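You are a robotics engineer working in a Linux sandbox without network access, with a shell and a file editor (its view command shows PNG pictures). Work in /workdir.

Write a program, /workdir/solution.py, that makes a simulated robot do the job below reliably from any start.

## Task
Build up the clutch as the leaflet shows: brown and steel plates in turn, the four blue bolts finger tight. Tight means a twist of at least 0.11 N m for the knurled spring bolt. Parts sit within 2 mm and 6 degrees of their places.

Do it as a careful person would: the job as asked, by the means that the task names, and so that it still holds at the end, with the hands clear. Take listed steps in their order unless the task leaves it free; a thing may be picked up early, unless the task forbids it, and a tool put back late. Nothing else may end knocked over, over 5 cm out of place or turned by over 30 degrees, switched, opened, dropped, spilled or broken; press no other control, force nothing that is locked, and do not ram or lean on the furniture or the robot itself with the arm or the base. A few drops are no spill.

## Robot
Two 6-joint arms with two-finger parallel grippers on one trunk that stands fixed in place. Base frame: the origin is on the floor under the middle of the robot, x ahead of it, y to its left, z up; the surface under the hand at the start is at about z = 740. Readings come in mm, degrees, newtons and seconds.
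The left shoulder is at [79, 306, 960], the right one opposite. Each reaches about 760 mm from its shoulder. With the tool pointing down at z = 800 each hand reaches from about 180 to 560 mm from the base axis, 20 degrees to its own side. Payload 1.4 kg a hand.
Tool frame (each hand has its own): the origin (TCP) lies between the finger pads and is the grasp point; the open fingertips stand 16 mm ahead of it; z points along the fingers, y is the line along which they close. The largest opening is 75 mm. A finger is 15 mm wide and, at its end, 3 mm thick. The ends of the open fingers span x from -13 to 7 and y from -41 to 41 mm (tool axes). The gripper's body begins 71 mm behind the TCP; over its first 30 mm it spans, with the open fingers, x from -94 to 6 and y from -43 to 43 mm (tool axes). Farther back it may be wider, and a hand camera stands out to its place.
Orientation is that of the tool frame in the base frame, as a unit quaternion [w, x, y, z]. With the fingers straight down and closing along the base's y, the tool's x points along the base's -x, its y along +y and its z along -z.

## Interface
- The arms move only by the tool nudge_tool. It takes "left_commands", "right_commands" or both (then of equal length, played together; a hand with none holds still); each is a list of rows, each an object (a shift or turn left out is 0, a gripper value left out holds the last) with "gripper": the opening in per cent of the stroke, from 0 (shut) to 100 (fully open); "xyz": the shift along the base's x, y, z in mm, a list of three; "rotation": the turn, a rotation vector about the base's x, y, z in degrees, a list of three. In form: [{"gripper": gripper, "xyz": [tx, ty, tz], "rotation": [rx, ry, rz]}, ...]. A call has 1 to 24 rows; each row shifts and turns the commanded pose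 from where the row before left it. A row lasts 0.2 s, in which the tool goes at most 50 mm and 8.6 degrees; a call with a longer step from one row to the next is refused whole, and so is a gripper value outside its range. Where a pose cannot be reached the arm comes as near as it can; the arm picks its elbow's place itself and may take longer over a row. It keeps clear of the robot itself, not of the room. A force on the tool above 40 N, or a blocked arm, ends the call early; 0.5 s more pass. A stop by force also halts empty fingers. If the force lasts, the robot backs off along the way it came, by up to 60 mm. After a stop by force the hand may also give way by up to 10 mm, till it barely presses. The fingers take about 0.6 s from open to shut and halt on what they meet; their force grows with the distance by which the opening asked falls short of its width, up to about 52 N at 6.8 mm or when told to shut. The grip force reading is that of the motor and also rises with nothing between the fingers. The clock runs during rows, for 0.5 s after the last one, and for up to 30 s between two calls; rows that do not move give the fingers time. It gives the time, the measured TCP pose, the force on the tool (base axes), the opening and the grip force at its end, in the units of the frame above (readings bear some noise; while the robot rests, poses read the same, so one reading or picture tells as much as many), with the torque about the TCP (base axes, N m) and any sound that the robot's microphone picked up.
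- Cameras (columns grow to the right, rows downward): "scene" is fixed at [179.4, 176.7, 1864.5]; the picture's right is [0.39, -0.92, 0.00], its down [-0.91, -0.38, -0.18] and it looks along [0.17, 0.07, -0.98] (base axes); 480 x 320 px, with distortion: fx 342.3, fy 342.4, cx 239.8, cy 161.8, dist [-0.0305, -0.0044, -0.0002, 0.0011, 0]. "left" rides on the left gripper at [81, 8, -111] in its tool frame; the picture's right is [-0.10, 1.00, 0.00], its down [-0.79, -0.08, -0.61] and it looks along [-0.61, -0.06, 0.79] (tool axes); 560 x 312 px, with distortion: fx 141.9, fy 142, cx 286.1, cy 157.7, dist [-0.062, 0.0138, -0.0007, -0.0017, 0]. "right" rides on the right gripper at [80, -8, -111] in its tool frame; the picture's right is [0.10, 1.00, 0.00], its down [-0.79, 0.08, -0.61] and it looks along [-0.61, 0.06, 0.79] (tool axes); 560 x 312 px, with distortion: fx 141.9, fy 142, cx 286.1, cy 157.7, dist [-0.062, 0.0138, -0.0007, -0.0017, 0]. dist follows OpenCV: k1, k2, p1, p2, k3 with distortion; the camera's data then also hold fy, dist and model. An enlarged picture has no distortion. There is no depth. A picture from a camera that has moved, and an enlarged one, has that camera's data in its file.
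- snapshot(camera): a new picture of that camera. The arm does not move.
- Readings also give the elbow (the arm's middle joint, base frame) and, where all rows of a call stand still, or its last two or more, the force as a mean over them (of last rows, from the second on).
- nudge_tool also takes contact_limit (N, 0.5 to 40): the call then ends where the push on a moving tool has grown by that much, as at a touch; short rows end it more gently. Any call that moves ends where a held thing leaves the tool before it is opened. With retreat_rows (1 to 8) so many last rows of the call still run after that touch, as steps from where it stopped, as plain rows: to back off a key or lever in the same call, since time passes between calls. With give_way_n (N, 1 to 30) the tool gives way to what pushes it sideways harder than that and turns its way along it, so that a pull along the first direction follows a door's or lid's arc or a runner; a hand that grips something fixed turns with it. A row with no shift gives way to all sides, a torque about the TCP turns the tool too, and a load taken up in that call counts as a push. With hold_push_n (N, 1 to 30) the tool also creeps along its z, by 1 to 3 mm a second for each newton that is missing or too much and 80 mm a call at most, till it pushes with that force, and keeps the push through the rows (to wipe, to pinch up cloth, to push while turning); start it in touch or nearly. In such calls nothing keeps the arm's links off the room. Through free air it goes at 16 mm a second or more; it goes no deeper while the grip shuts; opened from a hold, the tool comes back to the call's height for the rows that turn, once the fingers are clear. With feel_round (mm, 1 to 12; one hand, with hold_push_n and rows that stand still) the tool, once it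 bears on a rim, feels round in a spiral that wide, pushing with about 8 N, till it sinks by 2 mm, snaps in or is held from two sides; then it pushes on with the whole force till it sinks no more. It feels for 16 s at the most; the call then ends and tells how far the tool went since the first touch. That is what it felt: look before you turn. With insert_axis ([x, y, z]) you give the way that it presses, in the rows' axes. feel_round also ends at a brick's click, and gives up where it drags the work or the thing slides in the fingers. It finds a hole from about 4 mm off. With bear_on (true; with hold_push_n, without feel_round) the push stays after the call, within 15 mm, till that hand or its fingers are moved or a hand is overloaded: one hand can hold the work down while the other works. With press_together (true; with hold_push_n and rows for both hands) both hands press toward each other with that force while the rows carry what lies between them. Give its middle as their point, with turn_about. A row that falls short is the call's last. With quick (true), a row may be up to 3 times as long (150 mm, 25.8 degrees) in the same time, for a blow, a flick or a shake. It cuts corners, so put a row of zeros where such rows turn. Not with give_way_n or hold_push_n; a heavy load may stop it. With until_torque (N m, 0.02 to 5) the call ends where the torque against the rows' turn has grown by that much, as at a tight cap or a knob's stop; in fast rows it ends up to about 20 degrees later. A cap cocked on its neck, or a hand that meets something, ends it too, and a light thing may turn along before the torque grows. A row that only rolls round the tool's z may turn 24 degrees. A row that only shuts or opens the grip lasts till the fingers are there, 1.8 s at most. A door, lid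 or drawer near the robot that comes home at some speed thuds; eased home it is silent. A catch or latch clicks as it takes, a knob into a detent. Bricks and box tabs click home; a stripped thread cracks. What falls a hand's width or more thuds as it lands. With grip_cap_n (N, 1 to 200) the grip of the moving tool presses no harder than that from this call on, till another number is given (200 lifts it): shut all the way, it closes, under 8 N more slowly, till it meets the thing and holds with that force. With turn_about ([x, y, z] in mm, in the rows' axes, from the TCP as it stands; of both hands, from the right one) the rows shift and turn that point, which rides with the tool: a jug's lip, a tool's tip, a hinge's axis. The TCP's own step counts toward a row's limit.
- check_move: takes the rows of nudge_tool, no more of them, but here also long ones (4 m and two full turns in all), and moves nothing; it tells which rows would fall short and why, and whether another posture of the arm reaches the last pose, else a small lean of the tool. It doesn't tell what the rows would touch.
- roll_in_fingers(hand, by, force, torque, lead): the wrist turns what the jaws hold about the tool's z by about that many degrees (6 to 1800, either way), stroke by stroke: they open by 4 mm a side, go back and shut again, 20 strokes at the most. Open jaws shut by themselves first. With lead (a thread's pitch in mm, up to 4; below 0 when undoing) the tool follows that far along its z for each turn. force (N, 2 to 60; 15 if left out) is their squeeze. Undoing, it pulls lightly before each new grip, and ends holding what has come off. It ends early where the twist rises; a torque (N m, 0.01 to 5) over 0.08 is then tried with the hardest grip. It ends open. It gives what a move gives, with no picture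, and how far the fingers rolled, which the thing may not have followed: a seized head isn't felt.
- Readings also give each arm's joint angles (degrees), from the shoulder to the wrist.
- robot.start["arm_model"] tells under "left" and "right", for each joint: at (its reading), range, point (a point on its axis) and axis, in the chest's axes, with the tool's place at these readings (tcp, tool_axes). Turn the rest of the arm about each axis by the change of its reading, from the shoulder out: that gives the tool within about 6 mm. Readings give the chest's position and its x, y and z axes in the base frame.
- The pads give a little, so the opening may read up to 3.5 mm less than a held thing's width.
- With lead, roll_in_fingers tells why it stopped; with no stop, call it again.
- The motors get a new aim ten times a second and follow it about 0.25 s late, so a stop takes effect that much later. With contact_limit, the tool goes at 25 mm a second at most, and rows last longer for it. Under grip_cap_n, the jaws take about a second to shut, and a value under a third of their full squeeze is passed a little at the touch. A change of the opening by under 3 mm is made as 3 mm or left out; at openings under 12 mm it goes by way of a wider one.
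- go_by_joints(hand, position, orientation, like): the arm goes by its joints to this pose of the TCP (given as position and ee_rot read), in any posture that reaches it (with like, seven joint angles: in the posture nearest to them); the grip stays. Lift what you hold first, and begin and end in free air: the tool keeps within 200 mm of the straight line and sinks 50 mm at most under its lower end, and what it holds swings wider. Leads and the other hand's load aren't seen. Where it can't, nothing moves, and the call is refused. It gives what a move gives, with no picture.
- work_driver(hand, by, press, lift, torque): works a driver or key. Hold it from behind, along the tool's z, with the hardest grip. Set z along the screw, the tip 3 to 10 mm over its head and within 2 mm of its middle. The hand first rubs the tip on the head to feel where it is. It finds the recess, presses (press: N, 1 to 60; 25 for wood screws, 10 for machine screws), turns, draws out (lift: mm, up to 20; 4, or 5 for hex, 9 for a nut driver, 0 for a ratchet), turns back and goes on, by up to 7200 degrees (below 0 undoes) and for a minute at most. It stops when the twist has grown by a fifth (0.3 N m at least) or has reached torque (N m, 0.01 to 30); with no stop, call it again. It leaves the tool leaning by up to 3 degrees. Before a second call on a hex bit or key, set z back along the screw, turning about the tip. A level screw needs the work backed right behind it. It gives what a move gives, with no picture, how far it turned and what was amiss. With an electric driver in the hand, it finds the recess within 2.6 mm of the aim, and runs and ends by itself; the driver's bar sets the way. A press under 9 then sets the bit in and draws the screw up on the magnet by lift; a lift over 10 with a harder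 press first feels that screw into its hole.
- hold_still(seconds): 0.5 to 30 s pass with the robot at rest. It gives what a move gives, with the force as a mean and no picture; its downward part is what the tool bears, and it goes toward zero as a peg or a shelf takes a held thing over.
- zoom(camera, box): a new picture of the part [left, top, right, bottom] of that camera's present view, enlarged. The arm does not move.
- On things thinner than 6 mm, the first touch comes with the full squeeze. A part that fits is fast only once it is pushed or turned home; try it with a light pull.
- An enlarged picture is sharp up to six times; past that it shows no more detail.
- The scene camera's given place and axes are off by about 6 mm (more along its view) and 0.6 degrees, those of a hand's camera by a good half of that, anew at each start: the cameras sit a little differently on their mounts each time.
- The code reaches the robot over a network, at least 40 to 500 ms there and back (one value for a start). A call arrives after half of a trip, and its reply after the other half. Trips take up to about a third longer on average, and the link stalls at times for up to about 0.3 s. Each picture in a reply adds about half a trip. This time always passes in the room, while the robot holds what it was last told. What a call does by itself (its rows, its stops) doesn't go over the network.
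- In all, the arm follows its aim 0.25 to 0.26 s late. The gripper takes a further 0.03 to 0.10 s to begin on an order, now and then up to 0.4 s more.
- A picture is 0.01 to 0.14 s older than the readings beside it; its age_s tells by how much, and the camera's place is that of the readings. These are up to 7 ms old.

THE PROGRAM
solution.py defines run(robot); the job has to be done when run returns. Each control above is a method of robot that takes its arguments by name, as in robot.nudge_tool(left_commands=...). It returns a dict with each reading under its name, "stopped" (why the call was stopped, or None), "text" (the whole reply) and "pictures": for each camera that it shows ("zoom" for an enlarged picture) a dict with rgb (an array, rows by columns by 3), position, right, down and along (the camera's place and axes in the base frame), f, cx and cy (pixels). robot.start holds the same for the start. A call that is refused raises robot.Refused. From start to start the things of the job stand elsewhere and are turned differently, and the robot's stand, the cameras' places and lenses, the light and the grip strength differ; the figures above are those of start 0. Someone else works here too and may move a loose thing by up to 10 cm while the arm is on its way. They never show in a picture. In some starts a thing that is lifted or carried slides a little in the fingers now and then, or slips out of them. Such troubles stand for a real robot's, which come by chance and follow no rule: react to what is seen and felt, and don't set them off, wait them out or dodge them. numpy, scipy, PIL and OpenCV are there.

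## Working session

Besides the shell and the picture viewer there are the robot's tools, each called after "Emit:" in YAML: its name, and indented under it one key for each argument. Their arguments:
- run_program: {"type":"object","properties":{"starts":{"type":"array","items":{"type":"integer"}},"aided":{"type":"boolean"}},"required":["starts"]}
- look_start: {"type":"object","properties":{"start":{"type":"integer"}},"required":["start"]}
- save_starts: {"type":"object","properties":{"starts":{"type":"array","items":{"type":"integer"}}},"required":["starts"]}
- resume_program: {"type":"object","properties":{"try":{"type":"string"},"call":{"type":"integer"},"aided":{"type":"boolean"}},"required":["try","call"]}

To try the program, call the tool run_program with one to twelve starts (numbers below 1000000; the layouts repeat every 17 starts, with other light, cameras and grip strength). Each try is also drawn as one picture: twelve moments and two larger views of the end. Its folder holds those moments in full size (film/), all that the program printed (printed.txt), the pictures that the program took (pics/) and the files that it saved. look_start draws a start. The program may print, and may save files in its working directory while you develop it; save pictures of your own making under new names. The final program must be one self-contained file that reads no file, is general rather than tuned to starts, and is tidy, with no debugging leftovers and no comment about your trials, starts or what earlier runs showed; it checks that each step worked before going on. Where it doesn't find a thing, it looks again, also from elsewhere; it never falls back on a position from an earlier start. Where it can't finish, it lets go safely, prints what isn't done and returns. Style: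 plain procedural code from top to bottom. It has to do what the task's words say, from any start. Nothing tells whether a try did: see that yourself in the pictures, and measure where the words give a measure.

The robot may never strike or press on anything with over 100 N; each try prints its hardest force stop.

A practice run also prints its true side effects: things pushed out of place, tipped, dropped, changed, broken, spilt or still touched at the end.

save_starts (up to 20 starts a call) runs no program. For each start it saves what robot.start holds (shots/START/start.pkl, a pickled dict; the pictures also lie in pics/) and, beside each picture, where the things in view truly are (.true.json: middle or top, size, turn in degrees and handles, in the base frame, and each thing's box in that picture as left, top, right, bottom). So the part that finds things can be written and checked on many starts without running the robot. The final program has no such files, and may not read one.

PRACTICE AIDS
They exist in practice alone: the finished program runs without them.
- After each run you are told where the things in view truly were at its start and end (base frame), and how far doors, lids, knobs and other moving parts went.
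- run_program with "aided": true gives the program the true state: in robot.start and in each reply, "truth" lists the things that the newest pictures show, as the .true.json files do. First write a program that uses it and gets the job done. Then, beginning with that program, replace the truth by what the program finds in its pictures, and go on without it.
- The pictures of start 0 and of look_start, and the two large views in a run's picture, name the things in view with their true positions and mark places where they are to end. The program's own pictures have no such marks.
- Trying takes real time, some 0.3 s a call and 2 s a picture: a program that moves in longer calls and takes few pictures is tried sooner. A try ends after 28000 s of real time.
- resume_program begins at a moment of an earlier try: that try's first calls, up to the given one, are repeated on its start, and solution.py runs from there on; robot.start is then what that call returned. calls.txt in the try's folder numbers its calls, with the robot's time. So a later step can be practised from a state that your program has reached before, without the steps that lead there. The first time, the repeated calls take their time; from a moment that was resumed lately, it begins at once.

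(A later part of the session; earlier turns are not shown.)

```bash
cd /workdir; cat src/f_look.py src/g_find.py
```

```text
# ---------------------------------------------------------------- taking pictures

def outline(T, radius, low, high):
    """Points round an upright cylinder at T."""
    return apply(T, [polar(radius, a, z) for a in range(0, 360, 30) for z in (low, high)])


def covering(bot, camera, with_held=True, with_basket=True, others=()):
    """A test that tells which points are behind the camera's own fingers, what they hold, the basket or other things."""
    tool, held = bot["pose"][camera], bot["held"].get(camera)
    eye = (tool @ bot["mount"][camera])[:3, 3]
    opening = max(bot["opening"].get(camera, 0), held["part"]["width"] if held else 0)
    things = [(T, KINDS[name]["solids"]) for name, T in others]
    if held and with_held:
        things.append((tool @ held["pose"], held["part"]["solids"]))
    if with_basket:
        things += [(bot["shift"][camera] @ place, bot["solids"]) for place in bot["places"]["basket"]]

    def hidden(points):
        covered = np.zeros(len(points), bool)
        if camera in SIDE:
            start = apply(inv(tool), eye)
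            rays = apply(inv(tool), points) - start
            length = np.linalg.norm(rays, axis=1)[:, None, None]
            along = 65 + np.linspace(0, 1, 30)[None, :, None] * (np.minimum(length - 2, 175) - 65)
            covered = in_fingers(start + along * rays[:, None] / length, opening, 0.7 if with_held else 0.0).any(1)
        for T, solids in things:
            covered |= behind_solids(apply(inv(T), points), apply(inv(T), eye), solids)
        return covered
    return hidden


def pixels_of(bot, camera, points):
    """Where the points lie in the camera's plain picture, and that picture's size."""
    lens = bot["lens"][camera]
    size = np.array(lens["rgb"].shape[1::-1], float)
    seen = apply(inv(bot["pose"][camera] @ bot["mount"][camera]), points)
    seen = np.c_[np.clip(seen[:, :2] / np.maximum(seen[:, 2:], 20), -0.65 * size / lens["f"], 0.65 * size / lens["f"]), np.ones(len(seen))]
    matrix = np.array([[lens["f"], 0, lens["cx"]], [0, lens["fy"], lens["cy"]], [0, 0, 1]], float)
    return cv2.projectPoints(seen, np.zeros(3), np.zeros(3), matrix, np.array(lens["dist"], float))[0].reshape(-1, 2), size


def enlarged(bot, camera, low, high):
    picture = bot["robot"].zoom(camera=camera, box=[int(round(v)) for v in np.r_[low, high]])["pictures"]["zoom"]
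    bot["pose"][camera] = camera_pose(picture) @ inv(bot["given mount"][camera])
    return {"image": picture["rgb"], "f": float(picture["f"]), "centre": np.array([picture["cx"], picture["cy"]], float),
            "camera": bot["pose"][camera] @ bot["mount"][camera], "hidden": covering(bot, camera), "slopes": {}}


def look(bot, camera, points):
    """An enlarged picture that takes in these points."""
    pixels, size = pixels_of(bot, camera, points)
    low, high = pixels.min(0) - 4, pixels.max(0) + 4
    half = size / 2 * np.clip(((high - low) / size).max(), 1 / 6, 0.8)
    middle = np.clip((low + high) / 2, half, size - half)
    view = enlarged(bot, camera, middle - half, middle + half)
    return {**view, "image": softened(view["image"])}


def panorama(bot, camera, points):
    """The sharpest picture of these points, put together from enlarged ones; None if they are out of sight."""
    pixels, size = pixels_of(bot, camera, points)
    fields = np.unique(np.floor(6 * pixels / size), axis=0)
    tiles = [enlarged(bot, camera, field * size / 6, (field + 1) * size / 6) for field in fields if 0 <= field.min() <= field.max() < 6]
    if not tiles:
        return None
    f = np.median([tile["f"] for tile in tiles])
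    corners = np.array([(corner - tile["centre"]) * f / tile["f"] for tile in tiles for corner in (0, size)])
    centre, (width, height) = -corners.min(0), np.ptp(corners, axis=0).astype(int)
    image = np.full((height, width, 3), 90, np.uint8)
    for tile in tiles:
        scale = f / tile["f"]
        cv2.warpAffine(np.ascontiguousarray(tile["image"], np.uint8), np.c_[scale * np.eye(2), centre - scale * tile["centre"]],
                       (width, height), image, cv2.INTER_LINEAR, cv2.BORDER_TRANSPARENT)
    return {**tiles[0], "image": image, "f": f, "centre": centre}


def calibrate_mount(bot, hand):
    """Finds where the camera truly sits on the hand, from the open fingers in its picture."""
    tool, given = bot["pose"][hand], bot["given mount"][hand]
    edges = finger_shape(bot["opening"][hand])
    view = look(bot, hand, apply(tool, edges[:, :3]))
    fits = [fit_edges(view, edges, T, (5, 5, 5, 0.15, 0.15, 0.15), (10, 8, 6, 4, 3, 2, 2), tool)
            for farther in (-0.03, 0.0, 0.03) for _, T in shifted_poses(view, edges, tool @ frame(-farther * given[:3, 3]), 50, 1)]
    T, share = max(fits, key=lambda fit: fit[1], default=(tool, 0.0))
    say('mount', hand, share, log6(inv(given) @ inv(T) @ view["camera"]))
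    if share > 0.45:
        bot["mount"][hand] = inv(T) @ view["camera"]


# ---------------------------------------------------------------- finding things on the table

def spots_round(middle, radius):
    """A grid of points that covers a disc of the table, as far as the arms can work there."""
    steps = np.arange(-radius, radius + 1, 16.0)
    spots = np.array([[x, y, 0] for x in steps for y in steps if np.hypot(x, y) <= radius]) + [middle[0], middle[1], TABLE]
    return spots[(spots[:, 0] > 150) & (spots[:, 0] < 820)]


def cells_of(spots, eye, fineness):
    """Splits the spots till each group looks small from the eye; gives each group's middle and half width."""
    low, high = spots.min(0), spots.max(0)
    middle, half = (low + high) / 2, (high - low).max() / 2 + 8
    if half < max(9.0, fineness * np.linalg.norm(eye - middle)):
        return [(middle, half)]
    side = spots[:, np.argmax(high - low)] < middle[np.argmax(high - low)]
    return cells_of(spots[side], eye, fineness) + cells_of(spots[~side], eye, fineness)


def proposals(view, kind, shift, spots):
    """Poses near the spots where the picture looks like the kind; the likeliest first."""
    eye, big = view["camera"][:3, 3], kind["radius"] > 30
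    detail = 1.0 if big else 0.5
    spots = spots[in_picture(view, project(view, apply(shift, spots)))] + [0, 0, kind["rest"]]
    found = []
    for middle, half in cells_of(spots, apply(inv(shift), eye), 0.065 if big else 0.12) if len(spots) else []:
        patch = close_up(view, apply(shift, middle + [0, 0, kind["top"] / 2]), 1.4 * half + kind["radius"] + kind["top"] / 2 + 12, detail)
        for higher in (-14, 0, 14) if big and np.linalg.norm(eye - middle) < 350 else (0,):
            T = shift @ frame(middle + [0, 0, higher])
            for likeness, pose in shifted_poses(patch, kind["rough"](apply(inv(T), eye)), T, 1.4 * half / detail, 4, 1.5):
                point, origin = apply(inv(T), [pose[:3, 3], eye])
                point = origin + (point - origin) * origin[2] / (origin[2] - point[2])
                if np.abs(point).max() < half + 6 and likeness > 0.08:
                    found.append((likeness, T @ frame(point)))
    poses = []
    for _, T in sorted(found, key=lambda pair: -pair[0]):
        if all(np.linalg.norm((T - other)[:3, 3]) > min(kind["radius"], 22) + 4 for other in poses):
            poses.append(T)
    return poses


def right_metal(view, kind, T):
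    """The bearing and the washer are alike but for the bearing's brass, which glare may hide on its face."""
    if "brass" not in kind:
        return True
    wall = near_arc(13, kind["top"] / 2, ANY, apply(inv(T), view["camera"][:3, 3]))
    points = apply(T, np.vstack([arc(radius, kind["top"], ANY, step=3) for radius in (7, 9.5, 12)] + [wall])[:, :3])
    red, _, blue = sample(view["image"], project(view, points)[None])[0].T
    return kind["brass"] == (np.percentile((red - blue) / (red + blue + 20) * ~view["hidden"](points), 85) > 0.13)


def examine(view, kind, guess):
    """The pose of a kind that may stand near the guess, and the share of its outline that shows there."""
    distance = np.linalg.norm((guess - view["camera"])[:3, 3])
    patch = close_up(view, apply(guess, [0, 0, kind["top"] / 2]), kind["radius"] + kind["top"] / 2 + 14, max(0.3, distance / view["f"]))
    T, share = search(patch, kind["shape"], guess, (8, 8, 5, 1.5, 1.5, 10), 4, kind["yaws"], 0.88)
    shown = edges_in_view(view, T, visible(view, kind["shape"], T))[0]
    whole = len(shown) > 0.4 * len(kind["shape"](apply(inv(T), view["camera"][:3, 3])))
    return T, share if whole and right_metal(patch, kind, T) else 0.0


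def wanted(bot, name):
    """How many of a kind should still stand on the table."""
    return 1 if "width" not in KINDS[name] else sum(step[0] == name for step in bot["steps"])


def find(bot, camera, view, names, spots, sought=None):
    """The things of these kinds that the picture shows near the spots, as (name, pose) in the frame of the readings.
    Of the sought kind a doubtful one is given if there is no sure one, unless a closer look has ruled it out."""
    shift, fits = bot["shift"][camera], []
    for name in names:
        for guess in proposals(view, KINDS[name], shift, spots)[:wanted(bot, name) + 4] if wanted(bot, name) else []:
            built_in = any(np.linalg.norm((shift @ place - guess)[:2, 3]) < 60 for place in bot["places"]["basket"])
            if name == "basket" or not built_in:
                pose, share = examine(view, KINDS[name], guess)
                fits.append((share - KINDS[name]["sure"], name, pose))
    things = []
    for margin, name, pose in sorted(fits, key=lambda fit: -fit[0]):
        count = sum(other == name for other, _ in things)
        alone = all(np.linalg.norm((pose - T)[:2, 3]) > 14 or "green tray" in (name, other) for other, T in things)
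        ruled_out = any(np.linalg.norm((shift @ T - pose)[:2, 3]) < 14 for other, T in bot["mistaken"] if other == name)
        if alone and count < wanted(bot, name) and (margin > 0 or (name == sought and margin > -0.2 and not count and not ruled_out)):
            things.append((name, pose))
    say('  find', camera, {n[:8]: (sum(t[0] == n for t in things), sorted([round(m + KINDS[n]['sure'], 2) for m, o, _ in fits if o == n])[::-1][:wanted(bot, n) + 1]) for n in names if wanted(bot, n)})
    return things


def note(bot, name, place):
    """Keeps a thing's place, in place of an older one near it; the one nearest to the builder comes first."""
    others = [T for T in bot["places"][name] if np.linalg.norm((T - place)[:2, 3]) > max(14, KINDS[name]["radius"])]
    places = (others + [place])[-wanted(bot, name):]
    bot["places"][name] = sorted(places, key=lambda T: np.linalg.norm(T[:3, 3] - shoulder(BUILDER)))


def forget(bot, name, place):
    bot["places"][name] = sorted(bot["places"][name], key=lambda T: np.linalg.norm((T - place)[:2, 3]))[1:]


def survey(bot, camera, names, spots, sought):
    """Notes where the camera finds things of these kinds."""
    view = panorama(bot, camera, apply(bot["shift"][camera], np.vstack([spots, spots + [0, 0, 60]])))
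    for name, pose in find(bot, camera, view, names, spots, sought) if view else []:
        place = inv(bot["shift"][camera]) @ pose
        note(bot, name, flat(*place[:2, 3], TABLE + KINDS[name]["rest"], yaw_of(place)))


def see_landmark(bot, hand, name, radius, more=np.zeros((0, 3))):
    """Looks at the basket or the green tray, to learn how this hand now sees the room.  Gives the picture, or None."""
    if not bot["places"][name]:
        return None
    place = bot["places"][name][0]
    guess = bot["shift"][hand] @ place
    if name == "basket":
        shape, points = lambda eye: basket_shape(eye, bot["solids"]), outline(guess, 62 + radius, 48, 72)
    else:
        shape, points = near_tray_shape, apply(guess, [[x * (70 + radius), y * (110 + radius), 6] for x in (-1, 0, 1) for y in (-1, 0, 1)])
    view = look(bot, hand, np.vstack([points, more]))
    view["hidden"] = covering(bot, hand, with_basket=name != "basket")
    pose, share = search(view, shape, guess, (8, 8, 8, 3, 3, 3), radius, (0,) if radius < 20 else (0, -5, 5), 0.75 if name == "basket" else 0.95)
    shown = in_picture(view, project(view, apply(pose, shape(apply(inv(pose), view["camera"][:3, 3]))[:, :3]))).mean()
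    draw(view, shape, pose, share, name)
    say('   ' + name, share, (log6(inv(guess) @ pose).round(2).tolist(), round(shown, 2)) if radius > 12 or share < 0.6 else '')
    if share < 0.55 or shown < 0.6:
        return None
    bot["shift"][hand] = bot["last shift"][hand, name] = pose @ inv(place)
    return {**view, "hidden": covering(bot, hand)}


def see_basket(bot, radius, more=np.zeros((0, 3))):
    view = see_landmark(bot, BUILDER, "basket", radius, more) or see_landmark(bot, BUILDER, "basket", 45, more)
    if view is None:
        raise RuntimeError("the basket is lost from sight")
    return view


def watch_from(bot, hand, point, lower=0.0):
    """Brings the hand's camera to where it looks down on a point of the table."""
    park(bot, HELPER if hand == BUILDER else BUILDER)
    heading = np.clip(bearing_of(point, shoulder(hand)), -45, 45)
    distance = np.linalg.norm(point[:2] - shoulder(hand)[:2])
    lean = np.clip((distance - 330) / 8, 0, 25)
    reach = np.clip(distance - 40 - 1.5 * lean, 300, 510)
    travel(bot, hand, frame(shoulder(hand) + polar(reach, heading, -30 - lower), tool_rotation(heading, lean)), 0)


def survey_table(bot, name):
    """Looks for the large things, with the scene camera and then with the hands, till one of this kind is found."""
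    spots = spots_round((480, 0), 800)
    for hand in SIDE:
        park(bot, hand)
    for camera, point in [("scene", None), (BUILDER, (450, 200)), (BUILDER, (400, 520)), (HELPER, (450, -100)), (BUILDER, (550, 50))]:
        names = [other for other in KINDS if other not in SMALL_PARTS and len(bot["places"][other]) < wanted(bot, other)]
        if camera in SIDE:
            watch_from(bot, camera, np.array(point, float))
            see_landmark(bot, camera, "basket", 45)
        survey(bot, camera, names, spots if point is None else spots_round(point, 330), name if name != "basket" else None)
        if bot["places"][name]:
            return


def survey_tray(bot, name):
    """Looks for the small parts on and round the green tray, from one side after another, till one of this kind is found."""
    middle = locate(bot, "green tray")[:2, 3]
    for hand, aside in [(BUILDER, (0, 0)), (BUILDER, (60, 130)), (BUILDER, (90, -130)), (HELPER, (90, -100)), (BUILDER, (200, 0))]:
        watch_from(bot, hand, middle + aside)
        if not see_landmark(bot, hand, "green tray", 45):
            see_landmark(bot, hand, "basket", 45)
        survey(bot, hand, SMALL_PARTS, spots_round(middle + np.array([40, 0]), 290 if any(aside) else 230), name)
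        if bot["places"][name]:
            return


def locate(bot, name):
    """The place of the nearest thing of this kind."""
    if not bot["places"][name]:
        (survey_tray if name in SMALL_PARTS else survey_table)(bot, name)
    if not bot["places"][name]:
        raise RuntimeError(f"no {name} is to be seen")
    return bot["places"][name][0]
```

```bash
cd /workdir; cat src/h_handle.py
```

```text
# ---------------------------------------------------------------- choosing a grip
# A site is where a part is taken or set: the part's pose there, the things round it, and how wide the fingers open.

CAMERA_BODY = np.array([89.0, 0.0, -122.0])
CAMERA_LENS = np.array([81.0, 0.0, -111.0])
TRUNK_FRONT = 195.0
OUT_OF_REACH = 500.0


def grasp_pose(part, heading, lean, side=1):
    """The tool's pose in the part's frame, with the middle of the pads' level chord on the part."""
    R = tool_rotation(heading, lean)
    outward, up = R.T @ polar(1, heading), R[2]
    corner = np.array([FINGER_FRONT, 0, FINGER_END])
    back = np.c_[[FINGER_FRONT] + FINGER_BACK[::-1], np.zeros(6), [FINGER_END] + FINGER_DEPTHS[::-1]] - corner
    rise = part["touch"] - part["tip"]
    middle = (np.interp(rise, back @ up, back @ outward) - rise * np.tan(np.radians(lean))) / 2
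    return frame(polar(side * part["offset"], heading + 90, part["tip"]) - R @ (corner + middle * outward), R)


def solid_points(T, solids):
    """Points on a thing's tubes."""
    points = [polar(outer, a, z) + [*centre, 0] for centre, _, outer, low, high in solids
              for a in np.arange(0, 360, max(5, 170 / outer)) for z in np.arange(high, low, -6)]
    return apply(T, np.reshape(points, (-1, 3)))


def obstacles_round(bot, hand, pose, things=()):
    """Points on the basket, the green tray's rim and the given things, apart from what stands at the pose."""
    shift = bot["shift"][hand]
    points = [solid_points(shift @ T, bot["solids"] + KINDS["basket"]["solids"][:1]) for T in bot["places"]["basket"]]
    points += [apply(shift @ T, tray_outline(67, 107, 12, 12, ANY, np.zeros(3))[:, :3]) for T in bot["places"]["green tray"]]
    points += [solid_points(T, KINDS[name]["solids"]) for name, T in things if np.linalg.norm((T - pose)[:2, 3]) > 8]
    points = np.vstack(points + [np.zeros((0, 3))])
    return points[np.linalg.norm(points - pose[:3, 3], axis=1) < 190]


def reach_cost(hand, T):
    """How awkward a tool pose is, counting the lift from it."""
    if abs(wrap(heading_of(T) - bearing_of(T[:3, 3], shoulder(hand)))) > 95:
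        return np.inf
    if min(joint_margin(hand, T), joint_margin(hand, raised(T, max(30.0, CARRY_HEIGHT + 25 - T[2, 3])))) < 4:
        return np.inf
    q = inverse(hand, T)
    return 0.5 * abs(q[5]) + abs(q[4] - 90) + 10 * max(0.0, TRUNK_FRONT - apply(T, CAMERA_BODY)[0]) + 4 * max(0.0, 70 - q[2])


def site_cost(hand, T, site):
    """How awkward a tool pose is at a site, with how near the fingers and the camera come to other things."""
    cost = reach_cost(hand, T)
    if cost > OUT_OF_REACH or apply(inv(site["shift"]) @ T, CAMERA_BODY)[2] < TABLE + 35:
        return np.inf
    points = apply(inv(T), site["obstacles"])
    clearance = np.linalg.norm(points - CAMERA_BODY, axis=1).min(initial=99) - 18
    points = points[in_fingers(points, site["opening"], 5)]
    cost += sum(more for margin, more in ((0.5, 150), (2, 40), (3.5, 20), (5, 10)) if clearance < margin or in_fingers(points, site["opening"], margin).any())
    for pose, solids in site["screens"]:
        cost += 120 * behind_solids(apply(inv(pose), site["marks"]), apply(inv(pose) @ T, CAMERA_LENS), solids).mean()
    return cost + 8 * max(0.0, abs(wrap(heading_of(inv(site["shift"]) @ T), 180)) - 25) if site["rails"] else cost


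def turn_costs(hand, site, grasp, step):
    return {turn: site_cost(hand, site["pose"] @ flat(0, 0, 0, turn) @ grasp, site) for turn in range(0, 360, step)}


def source_site(bot, hand, part, pose, things=()):
    """Plates lie on rails that run away from the robot, so the fingers have to close across them."""
    screens = [(T, KINDS[name]["solids"]) for name, T in things if 8 < np.linalg.norm((T - pose)[:2, 3]) < 130 and name in SMALL_PARTS]
    return {"pose": pose, "obstacles": obstacles_round(bot, hand, pose, things), "opening": part["width"] + part["gap"],
            "rails": part["offset"] > 0, "shift": bot["shift"][hand], "screens": screens, "marks": part_outline(part, pose, 2)}


def target_site(bot, hand, part, target):
    pose = bot["shift"][hand] @ target["place"] @ flat(0, 0, -max(0, target["need"]) - target["extra"])
    obstacles = np.zeros((0, 3)) if part["offset"] else obstacles_round(bot, hand, pose)
    return {"pose": pose, "obstacles": obstacles, "opening": part["width"] + 3, "rails": target["rails"], "shift": bot["shift"][hand], "screens": []}


def plan_grasp(hand, part, source, target):
    """The easiest grip with which the hand can take the part at one site and set it at another, or None."""
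    first, step = part["headings"]
    plans = []
    for lean in range(8, 53, 4):
        for side in (1, -1) if part["offset"] else (1,):
            taking, setting = [turn_costs(hand, site, grasp_pose(part, first, lean, side), step) for site in (source, target)]
            for turn, cost in taking.items():
                cost += min(setting[other % 360] for other in range(turn, turn + 360, part["period"] or step))
                plans.append((cost + lean, lean, side, first + turn))
    cost, lean, side, heading = min(plans)
    if cost > OUT_OF_REACH:
        return None
    return {"cost": cost, "lean": lean, "grasp": grasp_pose(part, heading, lean, side), "pivot": polar(side * part["offset"], heading + 90, part["touch"])}


# ---------------------------------------------------------------- steering by pictures
# A sighting is the tool's goal as the newest picture shows it, the way up from there, and the point of the tool that counts.

def miss_of(bot, hand, seen):
    """How far the hand is from a sighted goal: sideways (a vector), above it, and turned."""
    here = bot["pose"][hand]
    miss = apply(here, seen["point"]) - apply(seen["goal"], seen["point"])
    above = float(miss @ seen["up"])
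    return miss - above * seen["up"], above, float(np.linalg.norm(difference(here, seen["goal"])[1]))


def way_again(bot, hand, seen, height, clear):
    """Legs that rise to `clear` over the goal and come down to `height` over it.  Small misses are partly chance,
    so they are only partly made up for."""
    here, up = bot["pose"][hand], seen["up"]
    aside, above, turn = miss_of(bot, hand, seen)
    R = seen["goal"][:3, :3] if turn > 1.2 else here[:3, :3]
    point = apply(here, seen["point"])
    for miss in (aside, (above - height) * up):
        point = point - miss * np.clip(0.4 + np.linalg.norm(miss) / 6, 0.55, 1.0)
    legs = [(raised(here, clear - above, up), 12)] if clear - above > 2 else []
    return legs + way_down(hand, frame(point - R @ seen["point"], R), max(clear - height, 13.0), up)


def steer(bot, hand, sight, height, clear, tolerance, heights, angle=2.0):
    """Comes down again and again till a picture shows the hand at `height` over the goal.  Gives that sighting."""
    pressed = 0.0
    for attempt in range(12):
        seen = sight()
        aside, above, turn = miss_of(bot, hand, seen)
        say('   steer', height, 'aside', rot(2, -heading_of(seen['goal'])) @ aside, 'above', above, 'turn', turn, 'pressed', pressed)
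        slack = 1 + 0.15 * max(0, attempt - 3)
        if np.linalg.norm(aside) < tolerance * slack and heights[0] * slack < above - height < heights[1] * slack and turn < angle * slack:
            return seen
        if pressed > 6 and above - height < 12:
            raise RuntimeError("the hand comes down on something")
        far = np.linalg.norm(aside) > 6 or turn > 5
        legs = way_again(bot, hand, seen, max(height, clear) if far else height, clear)
        move(bot, hand, legs)
        short = (bot["pose"][hand] - legs[-1][0])[:3, 3] @ seen["up"]
        pressed = pressed + min(short, 4.0) if short > 1.5 else 0.0
    raise RuntimeError("the hand doesn't settle at its goal")


# ---------------------------------------------------------------- picking

def part_outline(part, pose, extra=0.0):
    return outline(pose, part["radius"] + extra, part["low"] - extra / 2, part["top"] + extra / 2)


def play_in_fingers(part, pose, pivot):
    """Information matrix of a gripped part's pose: it mostly pivots between the pads or slides along its axis."""
    pads = inv(pose) @ frame(apply(pose, pivot))
    moves = np.array([log6(pads @ exp6(0.01 * unit) @ inv(pads)) / 0.01 for unit in np.eye(6)]).T
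    loose = part["loose"]
    spread = moves @ np.diag(np.array([loose, 0.3, loose, 3 * loose, part["pitch"], 3 * loose]) ** 2) @ moves.T
    return np.linalg.inv(spread + np.diag([0, 0, 0.7 ** 2, 0, 0, 2.0 ** 2]))


def check_held(bot, hand, view=None):
    """Finds how the held part sits in the fingers."""
    held, tool = bot["held"][hand], bot["pose"][hand]
    shape, guess = held["part"]["bare"], tool @ held["pose"]
    view = view or look(bot, hand, part_outline(held["part"], guess, 5))
    view = {**view, "hidden": covering(bot, hand, with_held=False)}
    starts = [guess] + [T for _, T in shifted_poses(view, visible(view, shape, guess), guess, 25)]
    pose, share = max([refit(view, shape, T, held["play"], tool @ held["taken"], (9, 6)) for T in starts], key=lambda fit: fit[1])
    draw(view, shape, pose, share, held["name"])
    if share > held["part"]["sure"] - 0.32:
        held["pose"] = inv(tool) @ pose
    say('   held', share, log6(inv(held['taken']) @ held['pose']), bot['opening'][hand])


def landmark_for(bot, place):
    """The basket or the green tray, whichever stands nearer to a place."""
    names = [name for name in ("basket", "green tray") if bot["places"][name]]
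    return min(names, key=lambda name: np.linalg.norm((bot["places"][name][0] - place)[:2, 3]))


def look_round(bot, hand, name, place):
    """From over a noted place: the part's pose, the things round it, and whether the picture told how the table lies."""
    small = name in SMALL_PARTS
    level = bool(see_landmark(bot, hand, "green tray", 30)) if small else False
    guess = bot["shift"][hand] @ place
    view = look(bot, hand, part_outline(KINDS[name], guess, 50 if small else 40))
    things = find(bot, hand, view, SMALL_PARTS if small else [name], spots_round(place[:2, 3], 56 if small else 48), name)
    poses = sorted([T for other, T in things if other == name], key=lambda T: np.linalg.norm((T - guess)[:2, 3]))
    if not poses:
        forget(bot, name, place)
        bot["mistaken"].append((name, place))
        raise RuntimeError(f"the {name} is not where it was seen")
    say('found', name, log6(inv(guess) @ poses[0]), len(things), level)
    farther = [(other, bot["shift"][hand] @ T) for other in SMALL_PARTS for T in bot["places"][other]]
    things += [(other, T) for other, T in farther if all(np.linalg.norm((T - seen)[:2, 3]) > 14 for _, seen in things + [(name, guess)])]
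    return poses[0], [(other, T) for other, T in things if T is not poses[0]], level


def pick(bot, hand, name, place, target):
    """Takes the part at a place with a grip that suits the target, and lifts it."""
    part = KINDS[name]
    clear = part["top"] - part["tip"] + 5
    if name in SMALL_PARTS:
        bot["shift"][hand] = bot["last shift"].get((hand, "green tray"), bot["shift"][hand])
    pose, level = bot["shift"][hand] @ place, False
    things = [(other, bot["shift"][hand] @ T) for other in SMALL_PARTS for T in bot["places"][other]]
    for turn in range(3):
        plan = plan_grasp(hand, part, source_site(bot, hand, part, pose, things), target_site(bot, hand, part, target))
        if plan is None:
            note(bot, name, inv(bot["shift"][hand]) @ pose)
            raise RuntimeError(f"the {name} is out of the {hand} hand's reach")
        say('plan', hand, name, plan['lean'], heading_of(pose @ plan['grasp']), plan['cost'])
        hover = raised(pose @ plan["grasp"], clear + 40)
        if turn == 2 or (turn == 1 and np.linalg.norm(difference(bot["pose"][hand], hover)[1]) < 15):
            break
        travel(bot, hand, hover, part["width"] + part["gap"])
        pose, things, level = look_round(bot, hand, name, inv(bot["shift"][hand]) @ pose)
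    upright = bot["shift"][hand][:3, :3] if level else pose[:3, :3]
    if np.linalg.norm((bot["pose"][hand] - hover)[:2, 3]) > 12:
        travel(bot, hand, hover)
    move(bot, hand, way_down(hand, raised(pose @ plan["grasp"], clear + 3), 13))

    def sight():
        nonlocal pose
        view = {**look(bot, hand, part_outline(part, pose, 7)), "hidden": covering(bot, hand, others=things)}
        expected = frame(pose[:3, 3], upright @ rot(2, yaw_of(frame(R=upright.T) @ pose)))
        tilt = 0.15 if level and name == "bolt" else 0.6 if level else 1.5
        pose, share = search(view, part["shape"], pose, (5, 5, 5, tilt, tilt, 3), 7, enough=0.9, expected=expected)
        draw(view, part["shape"], pose, share, name)
        say('   part', share, log6(inv(expected) @ pose))
        if share < 0.4:
            raise RuntimeError(f"the {name} is lost from sight")
        return {"goal": pose @ plan["grasp"], "up": pose[:3, 2], "point": [0, 0, FINGER_END]}

    seen = steer(bot, hand, sight, 0.0, clear, 1.6, (-1.5, 1.2))
    taken, source = inv(bot["pose"][hand]) @ pose, inv(bot["shift"][hand]) @ pose
    send(bot, hand, [grip_row(0)])
    say('grip', bot['opening'][hand], bot['reply'][hand + '_finger_force'], log6(plan['grasp'] @ taken))
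    if not -5 < bot["opening"][hand] - part["width"] < 2:
        send(bot, hand, [grip_row(part["width"] + part["gap"])])
        raise RuntimeError(f"the fingers missed the {name}")
    forget(bot, name, source)
    taken = frame([0, -apply(taken, plan["pivot"])[1], 0]) @ taken
    bot["held"][hand] = {"name": name, "part": part, "pose": taken, "taken": taken, "play": play_in_fingers(part, taken, plan["pivot"]),
                         "source": flat(*source[:2, 3], TABLE + part["rest"], yaw_of(source))}
    lift(bot, hand, 40, seen["up"])
    check_held(bot, hand)


# ---------------------------------------------------------------- setting parts down
# A target is the place where a part first meets its guide or its ground, the landmark to steer by, and how far to go on.

def basket_target(bot, part, spot):
    return {"place": locate(bot, "basket") @ flat(*spot, part["mouth"]), "landmark": "basket", "need": part["need"], "extra": part["extra"],
            "tolerance": part["tolerance"], "rails": False}


def table_target(bot, part, place):
    return {"place": place, "landmark": landmark_for(bot, place), "need": -5.0, "extra": 3.5, "tolerance": 3.5, "rails": part["offset"] > 0}


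def see_target(bot, hand, target, radius=7):
    held = bot["held"][hand]
    near = np.linalg.norm((bot["places"][target["landmark"]][0] - target["place"])[:2, 3]) < 60
    more = part_outline(held["part"], bot["pose"][hand] @ held["pose"], 3) if near else np.zeros((0, 3))
    view = see_landmark(bot, hand, target["landmark"], radius, more) or see_landmark(bot, hand, target["landmark"], radius + 35, more)
    if view is None:
        raise RuntimeError(f"the {target['landmark']} is lost from sight")
    return view if near else None


def aim_at(bot, hand, target, offset=0.0):
    """The sighting that has the held part at the target, `offset` farther from the hand."""
    held, place = bot["held"][hand], bot["shift"][hand] @ target["place"]
    goal = place @ flat(0, 0, 0, held["turn"]) @ inv(held["pose"])
    return {"goal": frame(polar(offset, heading_of(goal))) @ goal, "up": place[:3, 2], "point": apply(held["pose"], [0, 0, held["part"]["low"]])}


def lower_in(bot, hand, target):
    """Lowers the held part step by step from where it hovers.  Tells whether it went in, and where the hand was last sent."""
    seen, need = aim_at(bot, hand, target), target["need"]
    sent, aimed = bot["pose"][hand], miss_of(bot, hand, seen)[1]
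    step = aimed + np.clip(need + 3, 0, 2.5)
    while True:
        lower = raised(sent, -step, seen["up"])
        move(bot, hand, [(lower, 2.5)], origin=sent)
        sent, aimed = lower, aimed - step
        see_target(bot, hand, target)
        aside, above, turn = miss_of(bot, hand, aim_at(bot, hand, target))
        say('   lower', aimed, 'aside', rot(2, -heading_of(seen['goal'])) @ aside, 'above', above, 'turn', turn, bot['reply'][hand + '_wrist_force'])
        if above < -need or above - aimed > (3.5 if above > -1 else 7.0):
            return above < -need, sent
        step = np.clip(need + aimed + 1, 3, max(3, 3 - aimed))


def bring(bot, hand, target):
    """Brings the held part into its guide.  A picture tells distance worst, so new tries go a little nearer or farther.
    Gives where the hand was last sent."""
    held = bot["held"][hand]
    part = held["part"]
    bot["shift"][hand] = bot["last shift"].get((hand, target["landmark"]), bot["shift"][hand])
    costs = turn_costs(hand, target_site(bot, hand, part, target), inv(held["pose"]), part["period"] or 5)
    held["turn"] = min(costs, key=costs.get)
    over = max(0, TABLE + POST_TOP - target["place"][2, 3] - part["low"]) + 25
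    say('bring', hand, held['name'], held['turn'], costs[held['turn']], inverse(hand, aim_at(bot, hand, target)['goal']))
    travel(bot, hand, raised(aim_at(bot, hand, target)["goal"], over))
    see_target(bot, hand, target, 30)
    check_held(bot, hand)
    goal = aim_at(bot, hand, target)["goal"]
    move(bot, hand, [(raised(goal, over - 5), 12)] + way_down(hand, raised(goal, 12), 13))
    for offset in (-0.2, -0.9, 0.7, 0.0, -1.7, 1.5, -0.5, 0.5, -2.5, 2.3):
        def sight():
            check_held(bot, hand, see_target(bot, hand, target))
            return aim_at(bot, hand, target, offset)

        seen = steer(bot, hand, sight, 3.5, 12.0, target["tolerance"], (-2.5, 2.5), 1.5)
        again = way_again(bot, hand, seen, 3.5, 12.0)
        entered, sent = lower_in(bot, hand, target)
        if entered:
            return sent
        move(bot, hand, again, origin=sent)
    raise RuntimeError(f"the {held['name']} doesn't go in")


def set_part(bot, hand, target):
    """Sets the held part at the target, lets go and lifts the hand off it."""
    part = bot["held"][hand]["part"]
    sent = bring(bot, hand, target)
    up = bot["shift"][hand][:3, 2]
    if target["extra"]:
        lower = raised(sent, -target["extra"], up)
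        move(bot, hand, [(lower, 2.5)], origin=sent)
        sent = lower
    bot["held"][hand] = None
    send(bot, hand, [grip_row(part["width"] + 3), STILL])
    lift(bot, hand, 55, up, sent)


def set_down(bot, hand, place):
    name = bot["held"][hand]["name"]
    set_part(bot, hand, table_target(bot, KINDS[name], place))
    note(bot, name, place)


def relay(bot, name, place):
    """The other hand brings a part that lies too far to the rails from which the first steel plate came."""
    part = KINDS[name]
    if bot["rails"] is None:
        raise RuntimeError(f"there is no free place within reach for the {name}")
    on_rails = part["radius"] > 30
    free = flat(bot["rails"][0] - (0 if part["offset"] else 20), bot["rails"][1], TABLE + (11 if on_rails else 4), 0 if part["offset"] else 45)
    park(bot, BUILDER)
    pick(bot, HELPER, name, place, table_target(bot, part, free))
    set_down(bot, HELPER, free)
    park(bot, HELPER)
    return free
```

```bash
cd /workdir; cat src/ha_seat.py src/i_bolts.py src/j_main.py src/z_dev.py
```

```text
# ---------------------------------------------------------------- checking that a part sits

def tipped(direction, angle):
    """A turn that raises the side toward `direction`."""
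    return exp6(np.r_[0, 0, 0, polar(angle, direction - 90)])


def see_seat(bot, name, spot, height):
    """A picture of the basket from the builder's hand, and the part's seat in it."""
    part, basket = KINDS[name], locate(bot, "basket")
    view = see_basket(bot, 12, outline(bot["shift"][BUILDER] @ basket, 40, height, height + part["top"] + 12))
    return view, bot["shift"][BUILDER] @ basket @ flat(*spot, height)


def sits(view, name, seat):
    """Whether the picture shows the part level on its seat."""
    part = KINDS[name]
    fits = [refit(view, part["bare"], seat @ flat(0, 0, 0, yaw), (0.7, 0.7, 1, 1, 1, 2), first=(5, 4)) for yaw in ((0,) if part["period"] else part["yaws"])]
    pose, share = max(fits, key=lambda fit: fit[1])
    off = inv(seat) @ pose
    draw(view, part["bare"], pose, share, name)
    say('SEAT', name, share, log6(off))
    return share > part["sure"] - 0.12 and abs(off[2, 3]) < 1.7 and tilt_of(off) < 2.5 and right_metal(view, part, pose)


def hang_of(view, name, seat):
    """The pose, in its seat's frame, of a part that hangs on its guide; None if the picture shows no such part."""
    part = KINDS[name]
    room = max(8.0, part["mouth"] + 2 - (seat[2, 3] - TABLE))
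    steepest = 12 if part["radius"] > 30 else 36 if part["top"] < 5 else 9
    guesses = [seat @ flat(0, 0, lift) @ tipped(direction, angle) for lift in np.linspace(2, room, int(room / 5) + 2)
               for angle in np.linspace(0, steepest, 4) for direction in range(0, 360 if angle else 1, 45)]
    found = [pair for T in guesses for pair in shifted_poses(view, visible(view, part["bare"], T), T, 12, 1)]
    fits = [refit(view, part["bare"], T, (2, 2, 4, 5, 5, 3), first=(9, 6, 5)) for _, T in sorted(found, key=lambda pair: -pair[0])[:12]]
    pose, share = max(fits, key=lambda fit: fit[1], default=(seat, 0.0))
    draw(view, part["bare"], pose, share, name)
    say('HANG', name, share, log6(inv(seat) @ pose))
    return inv(seat) @ pose if share > part["sure"] - 0.15 and right_metal(view, part, pose) else None


def press_home(bot, name, spot, height, hang):
    """Presses with the shut fingertips on the high side of a part that hangs."""
    part, hand = KINDS[name], BUILDER
    seat = locate(bot, "basket") @ flat(*spot, height)
    high = bearing_of(-hang[:3, 2])
    tips = {"tip": 0.0, "touch": 0.05, "offset": 0.0}
    _, inner, outer, _, top = max(part["solids"], key=lambda solid: solid[2])
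    radius = 0.0 if outer < 5 else max(outer - 7, (inner + outer) / 2 + 0.5, 0.8 * outer)
    options = []
    for aside in range(-180, 180, 15):
        point = apply(hang, hang[:3, :3].T @ polar(radius, high + aside) + [0, 0, top])
        pose = bot["shift"][hand] @ seat @ flat(*point[:2], max(top, point[2] - 8))
        site = {"pose": pose, "obstacles": obstacles_round(bot, hand, pose), "opening": 0.0, "rails": False, "shift": bot["shift"][hand], "screens": []}
        lower = radius * np.sin(np.radians(tilt_of(hang))) * (1 - np.cos(np.radians(aside)))
        for lean in range(8, 53, 8) if lower < 0.3 * radius * np.sin(np.radians(tilt_of(hang))) + 0.5 else ():
            options += [(cost + lean + 40 * lower, lean, turn, tuple(point)) for turn, cost in turn_costs(hand, site, grasp_pose(tips, 0, lean), 15).items()]
    cost, lean, turn, point = min(options)
    say('tamp', cost, lean, turn, np.array(point), high, tilt_of(hang))
    if cost > OUT_OF_REACH:
        raise RuntimeError(f"the {name} hangs out of reach")
    touch = seat @ frame(point) @ grasp_pose(tips, turn, lean)
    over = max(12.0, POST_TOP + 4 - height - point[2])
    travel(bot, hand, raised(bot["shift"][hand] @ touch, over + 15), 0)

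    def sight():
        see_seat(bot, name, spot, height)
        return {"goal": bot["shift"][hand] @ touch, "up": bot["shift"][hand][:3, 2], "point": [FINGER_FRONT, 0, FINGER_END]}

    seen = steer(bot, hand, sight, 4.0, over, 1.4, (-2.5, 2.5))
    sent, depth = bot["pose"][hand], -miss_of(bot, hand, seen)[1]
    while depth < min(point[2] - top + 5, 20) and (bot["pose"][hand] - sent)[2, 3] < 7:
        lower = raised(sent, -4, seen["up"])
        move(bot, hand, [(lower, 2)], origin=sent)
        sent, depth = lower, depth + 4
        say('   press', depth, (bot["pose"][hand] - sent)[:3, 3], bot['reply'][hand + '_wrist_force'])
    lift(bot, hand, 60, seen["up"], sent)


def settle(bot, name, spot, height):
    """Sees to it that the part that was let go sits.  Tells whether it does."""
    for attempt in range(5):
        view, seat = see_seat(bot, name, spot, height)
        if sits(view, name, seat):
            return True
        hang = hang_of(view, name, seat)
        if hang is None or (abs(hang[2, 3]) < 1.7 and tilt_of(hang) < 2.5):
            watch_from(bot, BUILDER, seat[:2, 3] + [(0, 0), (0, 90), (0, -90)][attempt % 3], 60)
        else:
            press_home(bot, name, spot, height, hang)
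    return False


# ---------------------------------------------------------------- turning the bolts

BOSS_TOP = 69.0
LEAST_TWIST = 0.11


def bolt_height(bot, post, guesses):
    """The height of the bolt's head over the table, from a picture; None if it doesn't stand in the post."""
    view = see_landmark(bot, BUILDER, "basket", 12, outline(bot["shift"][BUILDER] @ post, 12, BOLT_TIGHT, max(guesses) + 14))
    if view is None:
        return None
    axis = bot["shift"][BUILDER] @ post
    view["hidden"] = covering(bot, BUILDER, with_held=False)
    pose, share = max([refit(view, bolt_shape, axis @ flat(0, 0, guess), (0.25, 0.25, 3, 0.3, 0.3, 1), first=(6, 5)) for guess in guesses],
                      key=lambda fit: fit[1])
    draw(view, bolt_shape, pose, share, 'bolt')
    say('   bolt', share, log6(inv(axis) @ pose)[:3])
    return (inv(axis) @ pose)[2, 3] if share > 0.45 else None


def finger_height(head):
    """The fingertips stay over the spring and the pressure plate's boss."""
    return max(head + 2.5, BOSS_TOP + 2.5)


def plan_stroke(bot, post):
    """Tool poses along the longest easy clockwise stroke round the post, with the fingertips at its foot's level."""
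    grip = {"tip": 0.0, "touch": 3.5, "offset": 0.0}
    axis = bot["shift"][BUILDER] @ post
    toward = bearing_of(axis[:3, 3], shoulder(BUILDER)) - yaw_of(axis)
    options = []
    for lean in range(12, 53, 4):
        ends = []
        for way in (1, -1):
            for swing in range(0, 76, 5):
                T = axis @ flat(0, 0, 80) @ grasp_pose(grip, toward + way * swing, lean)
                if joint_margin(BUILDER, T) < 7 or apply(T, CAMERA_BODY)[0] < TRUNK_FRONT:
                    break
            ends.append(swing - 5)
        options.append((sum(ends) - 1.3 * lean, lean, ends))
    _, lean, (before, after) = max(options)
    if before + after < 20:
        raise RuntimeError("the bolt is out of reach")
    say('stroke', lean, before, after)
    headings = np.linspace(toward + before, toward - after, int(np.ceil((before + after) / 36)) + 1)
    return [post @ grasp_pose(grip, heading, lean) for heading in headings], before + after


def twist_on(bot, post):
    """The torque with which the bolt bears against the hand, about the post, with the joints' friction in it."""
    axis, reply = bot["shift"][BUILDER] @ post, bot["reply"]
    lever = (bot["pose"][BUILDER] - axis)[:3, 3] / 1000
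    return float((np.array(reply[BUILDER + "_moment"]) + np.cross(lever, reply[BUILDER + "_wrist_force"])) @ axis[:3, 2])


def swing(bot, sent, poses, opening=None, rest=1):
    """Turns the hand through the poses from where it was last sent.  Gives where it is sent now."""
    rows = rows_through(sent, [(T, 12) for T in poses]) + [STILL] * rest
    stopped = play(bot, BUILDER, rows if opening is None else [grip_row(opening)] + rows)
    if stopped and "left the tool" not in stopped:
        raise RuntimeError(f"the {BUILDER} arm stopped: {stopped}")
    return bot["pose"][BUILDER] if stopped else poses[-1]


def learn_stroke(bot, stroke, height, opening):
    """Swings the hand over the bolt, to learn how the readings err at each pose of the stroke."""
    shifts = []
    for pose in stroke[::-1]:
        goal = bot["shift"][BUILDER] @ raised(pose, height)
        if shifts:
            move(bot, BUILDER, [(goal, 12)], rest=2)
        else:
            travel(bot, BUILDER, goal, opening)
        see_basket(bot, 15)
        shifts.insert(0, bot["shift"][BUILDER])
    return shifts


def tighten(bot, spot, head):
    """Turns the bolt that stands in a post, stroke by stroke, till it is down and a firm grip feels it tight."""
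    post, width = locate(bot, "basket") @ flat(*spot, 0), KINDS["bolt"]["width"]
    stroke, angle = plan_stroke(bot, post)
    hand, wide = BUILDER, width + 14
    shifts = learn_stroke(bot, stroke, head + 19, wide)

    def start_of_stroke():
        return {"goal": bot["shift"][hand] @ raised(stroke[0], finger_height(head)), "up": bot["shift"][hand][:3, 2], "point": [0, 0, FINGER_END]}

    steer(bot, hand, lambda: see_basket(bot, 8) and start_of_stroke(), 0.0, 13.0, 2.0, (-1.0, 2.0))
    shifts[0], sent = bot["shift"][hand], bot["pose"][hand]
    lead, free, firm = np.zeros(3), [], 0
    for count in range(int(360 * 12 / angle)):
        path = [shift @ raised(pose, finger_height(head)) for shift, pose in zip(shifts, stroke)]
        if head > BOLT_TIGHT + 1.2 or not free:
            end = len(path)
            sent = swing(bot, sent, [raised(T, -1.2 * (head > BOLT_TIGHT + 3)) for T in path[1:]], width - 3.3, 3)
            free.append(twist_on(bot, post))
            say('  stroke', count, 'head', head, 'twist', free[-1], bot['reply']['left_moment'][2], bot['opening'][hand], bot['reply']['left_finger_force'], (bot['pose'][hand] - path[-1])[:3, 3])
        else:
            for end in range(2, len(path) + 1):
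                sent = swing(bot, sent, [path[end - 1]], width - 6.6 if end == 2 else None, 3)
                twist = twist_on(bot, post) - min(np.median(free), 0.15)
                say('  firm', count, end, 'head', head, 'twist', twist, bot['reply']['left_moment'][2], bot['opening'][hand], bot['reply']['left_finger_force'], (bot['pose'][hand] - path[end - 1])[:3, 3], np.linalg.norm(difference(bot['pose'][hand], path[end - 1])[1]))
                if twist > 1.4 * LEAST_TWIST and bot["opening"][hand] > width - 3:
                    firm += 1
                    break
        gripped = bot["opening"][hand] > width - 2.6
        head = max(BOLT_TIGHT, head - angle / 360 * (end - 1) / (len(path) - 1))
        back = path[end - 2:0:-1]
        for again in range(5):
            sent = swing(bot, sent, back + [frame(lead) @ path[0]], wide)
            if again or count < 2 or count % 3 == 2 or not gripped or head < BOLT_TIGHT + 1.5:
                seen = bolt_height(bot, post, head + np.array([0, -2, 2]))
                head = head if seen is None else (head + seen) / 2
            aside, above, _ = miss_of(bot, hand, start_of_stroke())
            say('     back', rot(2, -heading_of(path[0])) @ aside, above, lead)
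            lead = np.clip(lead - 0.7 * (aside + [0, 0, above]), -12, 12)
            if np.linalg.norm(aside) < 3.5 and -2 < above < 2.5:
                break
            back = [frame(lead) @ between(path[0], path[1])[1]]
        if firm >= 2 and head < BOLT_TIGHT + 1.3:
            tight_hook(bot, sent, path, post)
            lift(bot, hand, 45, bot["shift"][hand][:3, 2])
            return
    raise RuntimeError("the bolt doesn't get tight")


# ---------------------------------------------------------------- the job

def fetch(bot, name, target):
    """Takes the next part of this kind into the builder's hand."""
    part, place = KINDS[name], locate(bot, name)
    if name == "steel plate" and bot["rails"] is None:
        bot["rails"] = place[:2, 3]
    source = source_site(bot, BUILDER, part, bot["shift"][BUILDER] @ place)
    near = bot["rails"] is not None and np.linalg.norm(place[:2, 3] - bot["rails"]) < 40
    if not near and np.linalg.norm(place[:2, 3] - shoulder(BUILDER)[:2]) > (635 if name != "brown plate" else 700):
        place = relay(bot, name, place)
    park(bot, HELPER)
    pick(bot, BUILDER, name, place, target)


def recover(bot):
    """After a failed attempt: lifts the hands clear."""
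    for hand in SIDE:
        for _ in range(3):
            try:
                if bot["pose"][hand][2, 3] < CARRY_HEIGHT + 10:
                    lift(bot, hand, CARRY_HEIGHT + 25 - bot["pose"][hand][2, 3])
                break
            except RuntimeError as trouble:
                print(trouble)
                say('TROUBLE in recover', trouble)


def attempt_step(bot, name, spot, height, state):
    part = KINDS[name]
    target = basket_target(bot, part, spot)
    if not state["set"]:
        if bot["held"][HELPER]:
            set_down(bot, HELPER, bot["held"][HELPER]["source"])
        if not bot["held"][BUILDER]:
            fetch(bot, name, target)
        set_part(bot, BUILDER, target)
        state["set"] = True
    if name == "bolt":
        head = bolt_height(bot, locate(bot, "basket") @ flat(*spot, 0), np.arange(BOLT_TIGHT, 80, 2))
        if head is None:
            raise RuntimeError("the bolt doesn't stand in its post")
        tighten(bot, spot, head)
    if not settle(bot, name, spot, height):
        say('NOT SEATED', name)


def run(robot):
    bot = connect(robot)
    for hand in SIDE:
        calibrate_mount(bot, hand)
    build(bot)


def build(bot):
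    while bot["steps"]:
        name, spot, height = bot["steps"][0]
        state = {"set": False}
        for attempt in range(3 if name == 'bolt' else 5):
            try:
                attempt_step(bot, name, spot, height, state)
                break
            except RuntimeError as trouble:
                print(trouble)
                say('TROUBLE', name, trouble)
                if bot["fallen"]:
                    fallen_hook(bot)
                recover(bot)
                if 'to be seen' in str(trouble) and attempt: break
        else:
            say('GAVE UP', name)
            if bot['held'][BUILDER]: break
        bot["solids"] += [(spot, inner, outer, low + height, high + height) for _, inner, outer, low, high in KINDS[name]["solids"]]
        bot["steps"].pop(0)
        done_hook(bot, name, spot)
    for hand in SIDE:
        park(bot, hand)


# ---- development hooks (not part of the final program)
import time, pickle, traceback
DEV = {'n': 0, 't0': time.time(), 'calls': 0, 't': 0.0}
def say(*a):
    print('[%4d c%d]' % (DEV['t'], DEV['calls']), *[np.round(x, 2).tolist() if isinstance(x, (np.ndarray, float)) else x for x in a], file=open('log.txt', 'a'))
def draw(view, shape, T, share, label):
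    if 'im' not in view['slopes']: view['slopes']['im'] = [cv2.resize(np.clip(view['image'], 0, 255).astype(np.uint8)[:, :, ::-1], None, fx=1.5, fy=1.5, interpolation=cv2.INTER_CUBIC), 0]
    im = view['slopes']['im']; E, px, n = edges_in_view(view, T, visible(view, shape, T))
    if len(E):
        off, st = match_edges(view, px, n, E[:, 6:], 2)
        for u, o, s in zip(px, off, st):
            cv2.circle(im[0], tuple(np.round(((u + .5) * 1.5 - .5) * 8).astype(int)), 6, (0, 255, 0) if s > 0 and abs(o) < 1 else (0, 0, 255), -1, cv2.LINE_AA, 3)
    im[1] += 1
    cv2.putText(im[0], '%s %.2f' % (label, share), (4, 18 * im[1]), 0, .5, (0, 255, 255), 1)
    cv2.imwrite('v%04d.jpg' % DEV['calls'], im[0], [1, 80])
_enlarged = enlarged
def enlarged(bot, camera, low, high):
    v = _enlarged(bot, camera, low, high); h = bot['held'].get(camera); DEV['n'] += 1
    pickle.dump(dict(n=DEV['n'], call=DEV['calls'], hand=camera, camera=v['camera'], pose=bot['pose'][camera], mount=bot['mount'][camera], opening=bot['opening'].get(camera, 0), shift=bot['shift'][camera],
                     places={k: bot['places'][k] for k in ('basket', 'green tray')}, solids=bot['solids'], held=h and {k: h[k] for k in h if k != 'part'}, name=h and h['name'], step=len(STEPS) - len(bot['steps'])), open('views.pkl', 'ab'))
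    return v
class Spy:
    def __init__(self, robot): self.r = robot; self.start = robot.start; self.Refused = robot.Refused
    def __getattr__(self, k):
        f = getattr(self.r, k)
        def g(**a):
            if time.time() - DEV['t0'] > DEV.get('limit', 5400): raise TimeoutError('dev limit')
            DEV['calls'] += 1; r = f(**a); DEV['t'] = r.get('t', DEV['t'])
            if r.get('stopped'): say('STOP', r['stopped'], r.get('left_wrist_force'), r.get('right_wrist_force'))
            for l in r.get('text', '').split('\n'):
                if 'sound' in l or 'short' in l: say('TEXT', l[:200])
            return r
        return g
_connect = connect
def connect(robot): return _connect(Spy(robot))
def true_things(bot, camera='left'):
    t = bot['robot'].snapshot(camera=camera).get('truth') or []; return t['things'] if isinstance(t, dict) else t
WORD = {'pressure plate': 'red pres', 'push rod': 'rod', 'needle bearing': 'bearing', 'spring': 'clutch spring', 'brown plate': 'brown', 'steel plate': 'steel'}
def keep(bot):
    pickle.dump({k: v for k, v in bot.items() if k not in ('robot', 'reply', 'held')}, open('bot%d.pkl' % DEV['calls'], 'wb'))
def done_hook(bot, name, spot):
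    t = true_things(bot) if 'truth' in bot['robot'].start else []; b = [x for x in t if 'basket' in x['name']]
    if b:
        c = b[0]['centre']; t = [x for x in t if WORD.get(name, name) in x['name'] and np.hypot(x['centre'][0] - c[0], x['centre'][1] - c[1]) < 70]
        say('TRUE', name, c[:2], b[0]['yaw'], [(x['centre'][0] - c[0], x['centre'][1] - c[1], x['foot_top_z'], x['tilt']) for x in t])
    say('DONE', len(STEPS) - len(bot['steps']), name, 'real %d cpu %d' % (time.time() - DEV['t0'], time.process_time())); keep(bot)
def fallen_hook(bot):
    name, point = bot['fallen']; keep(bot)
    say('FALLEN', name, point, [(x['centre'], x['foot_top_z'], x['tilt']) for x in true_things(bot) if WORD.get(name, name) in x['name']]); bot['fallen'] = None
def tight_hook(bot, sent, path, post): pass
def resume(robot, path):
    bot = pickle.load(open(path, 'rb')); bot['robot'] = Spy(robot); bot['held'] = dict.fromkeys(SIDE)
    take_reading(bot, bot['robot'].hold_still(seconds=0.5)); return bot
_run = run
def run(robot):
    try: _run(robot)
    except TimeoutError: say('LIMIT')
    except Exception: say('CRASH', traceback.format_exc()); raise
```

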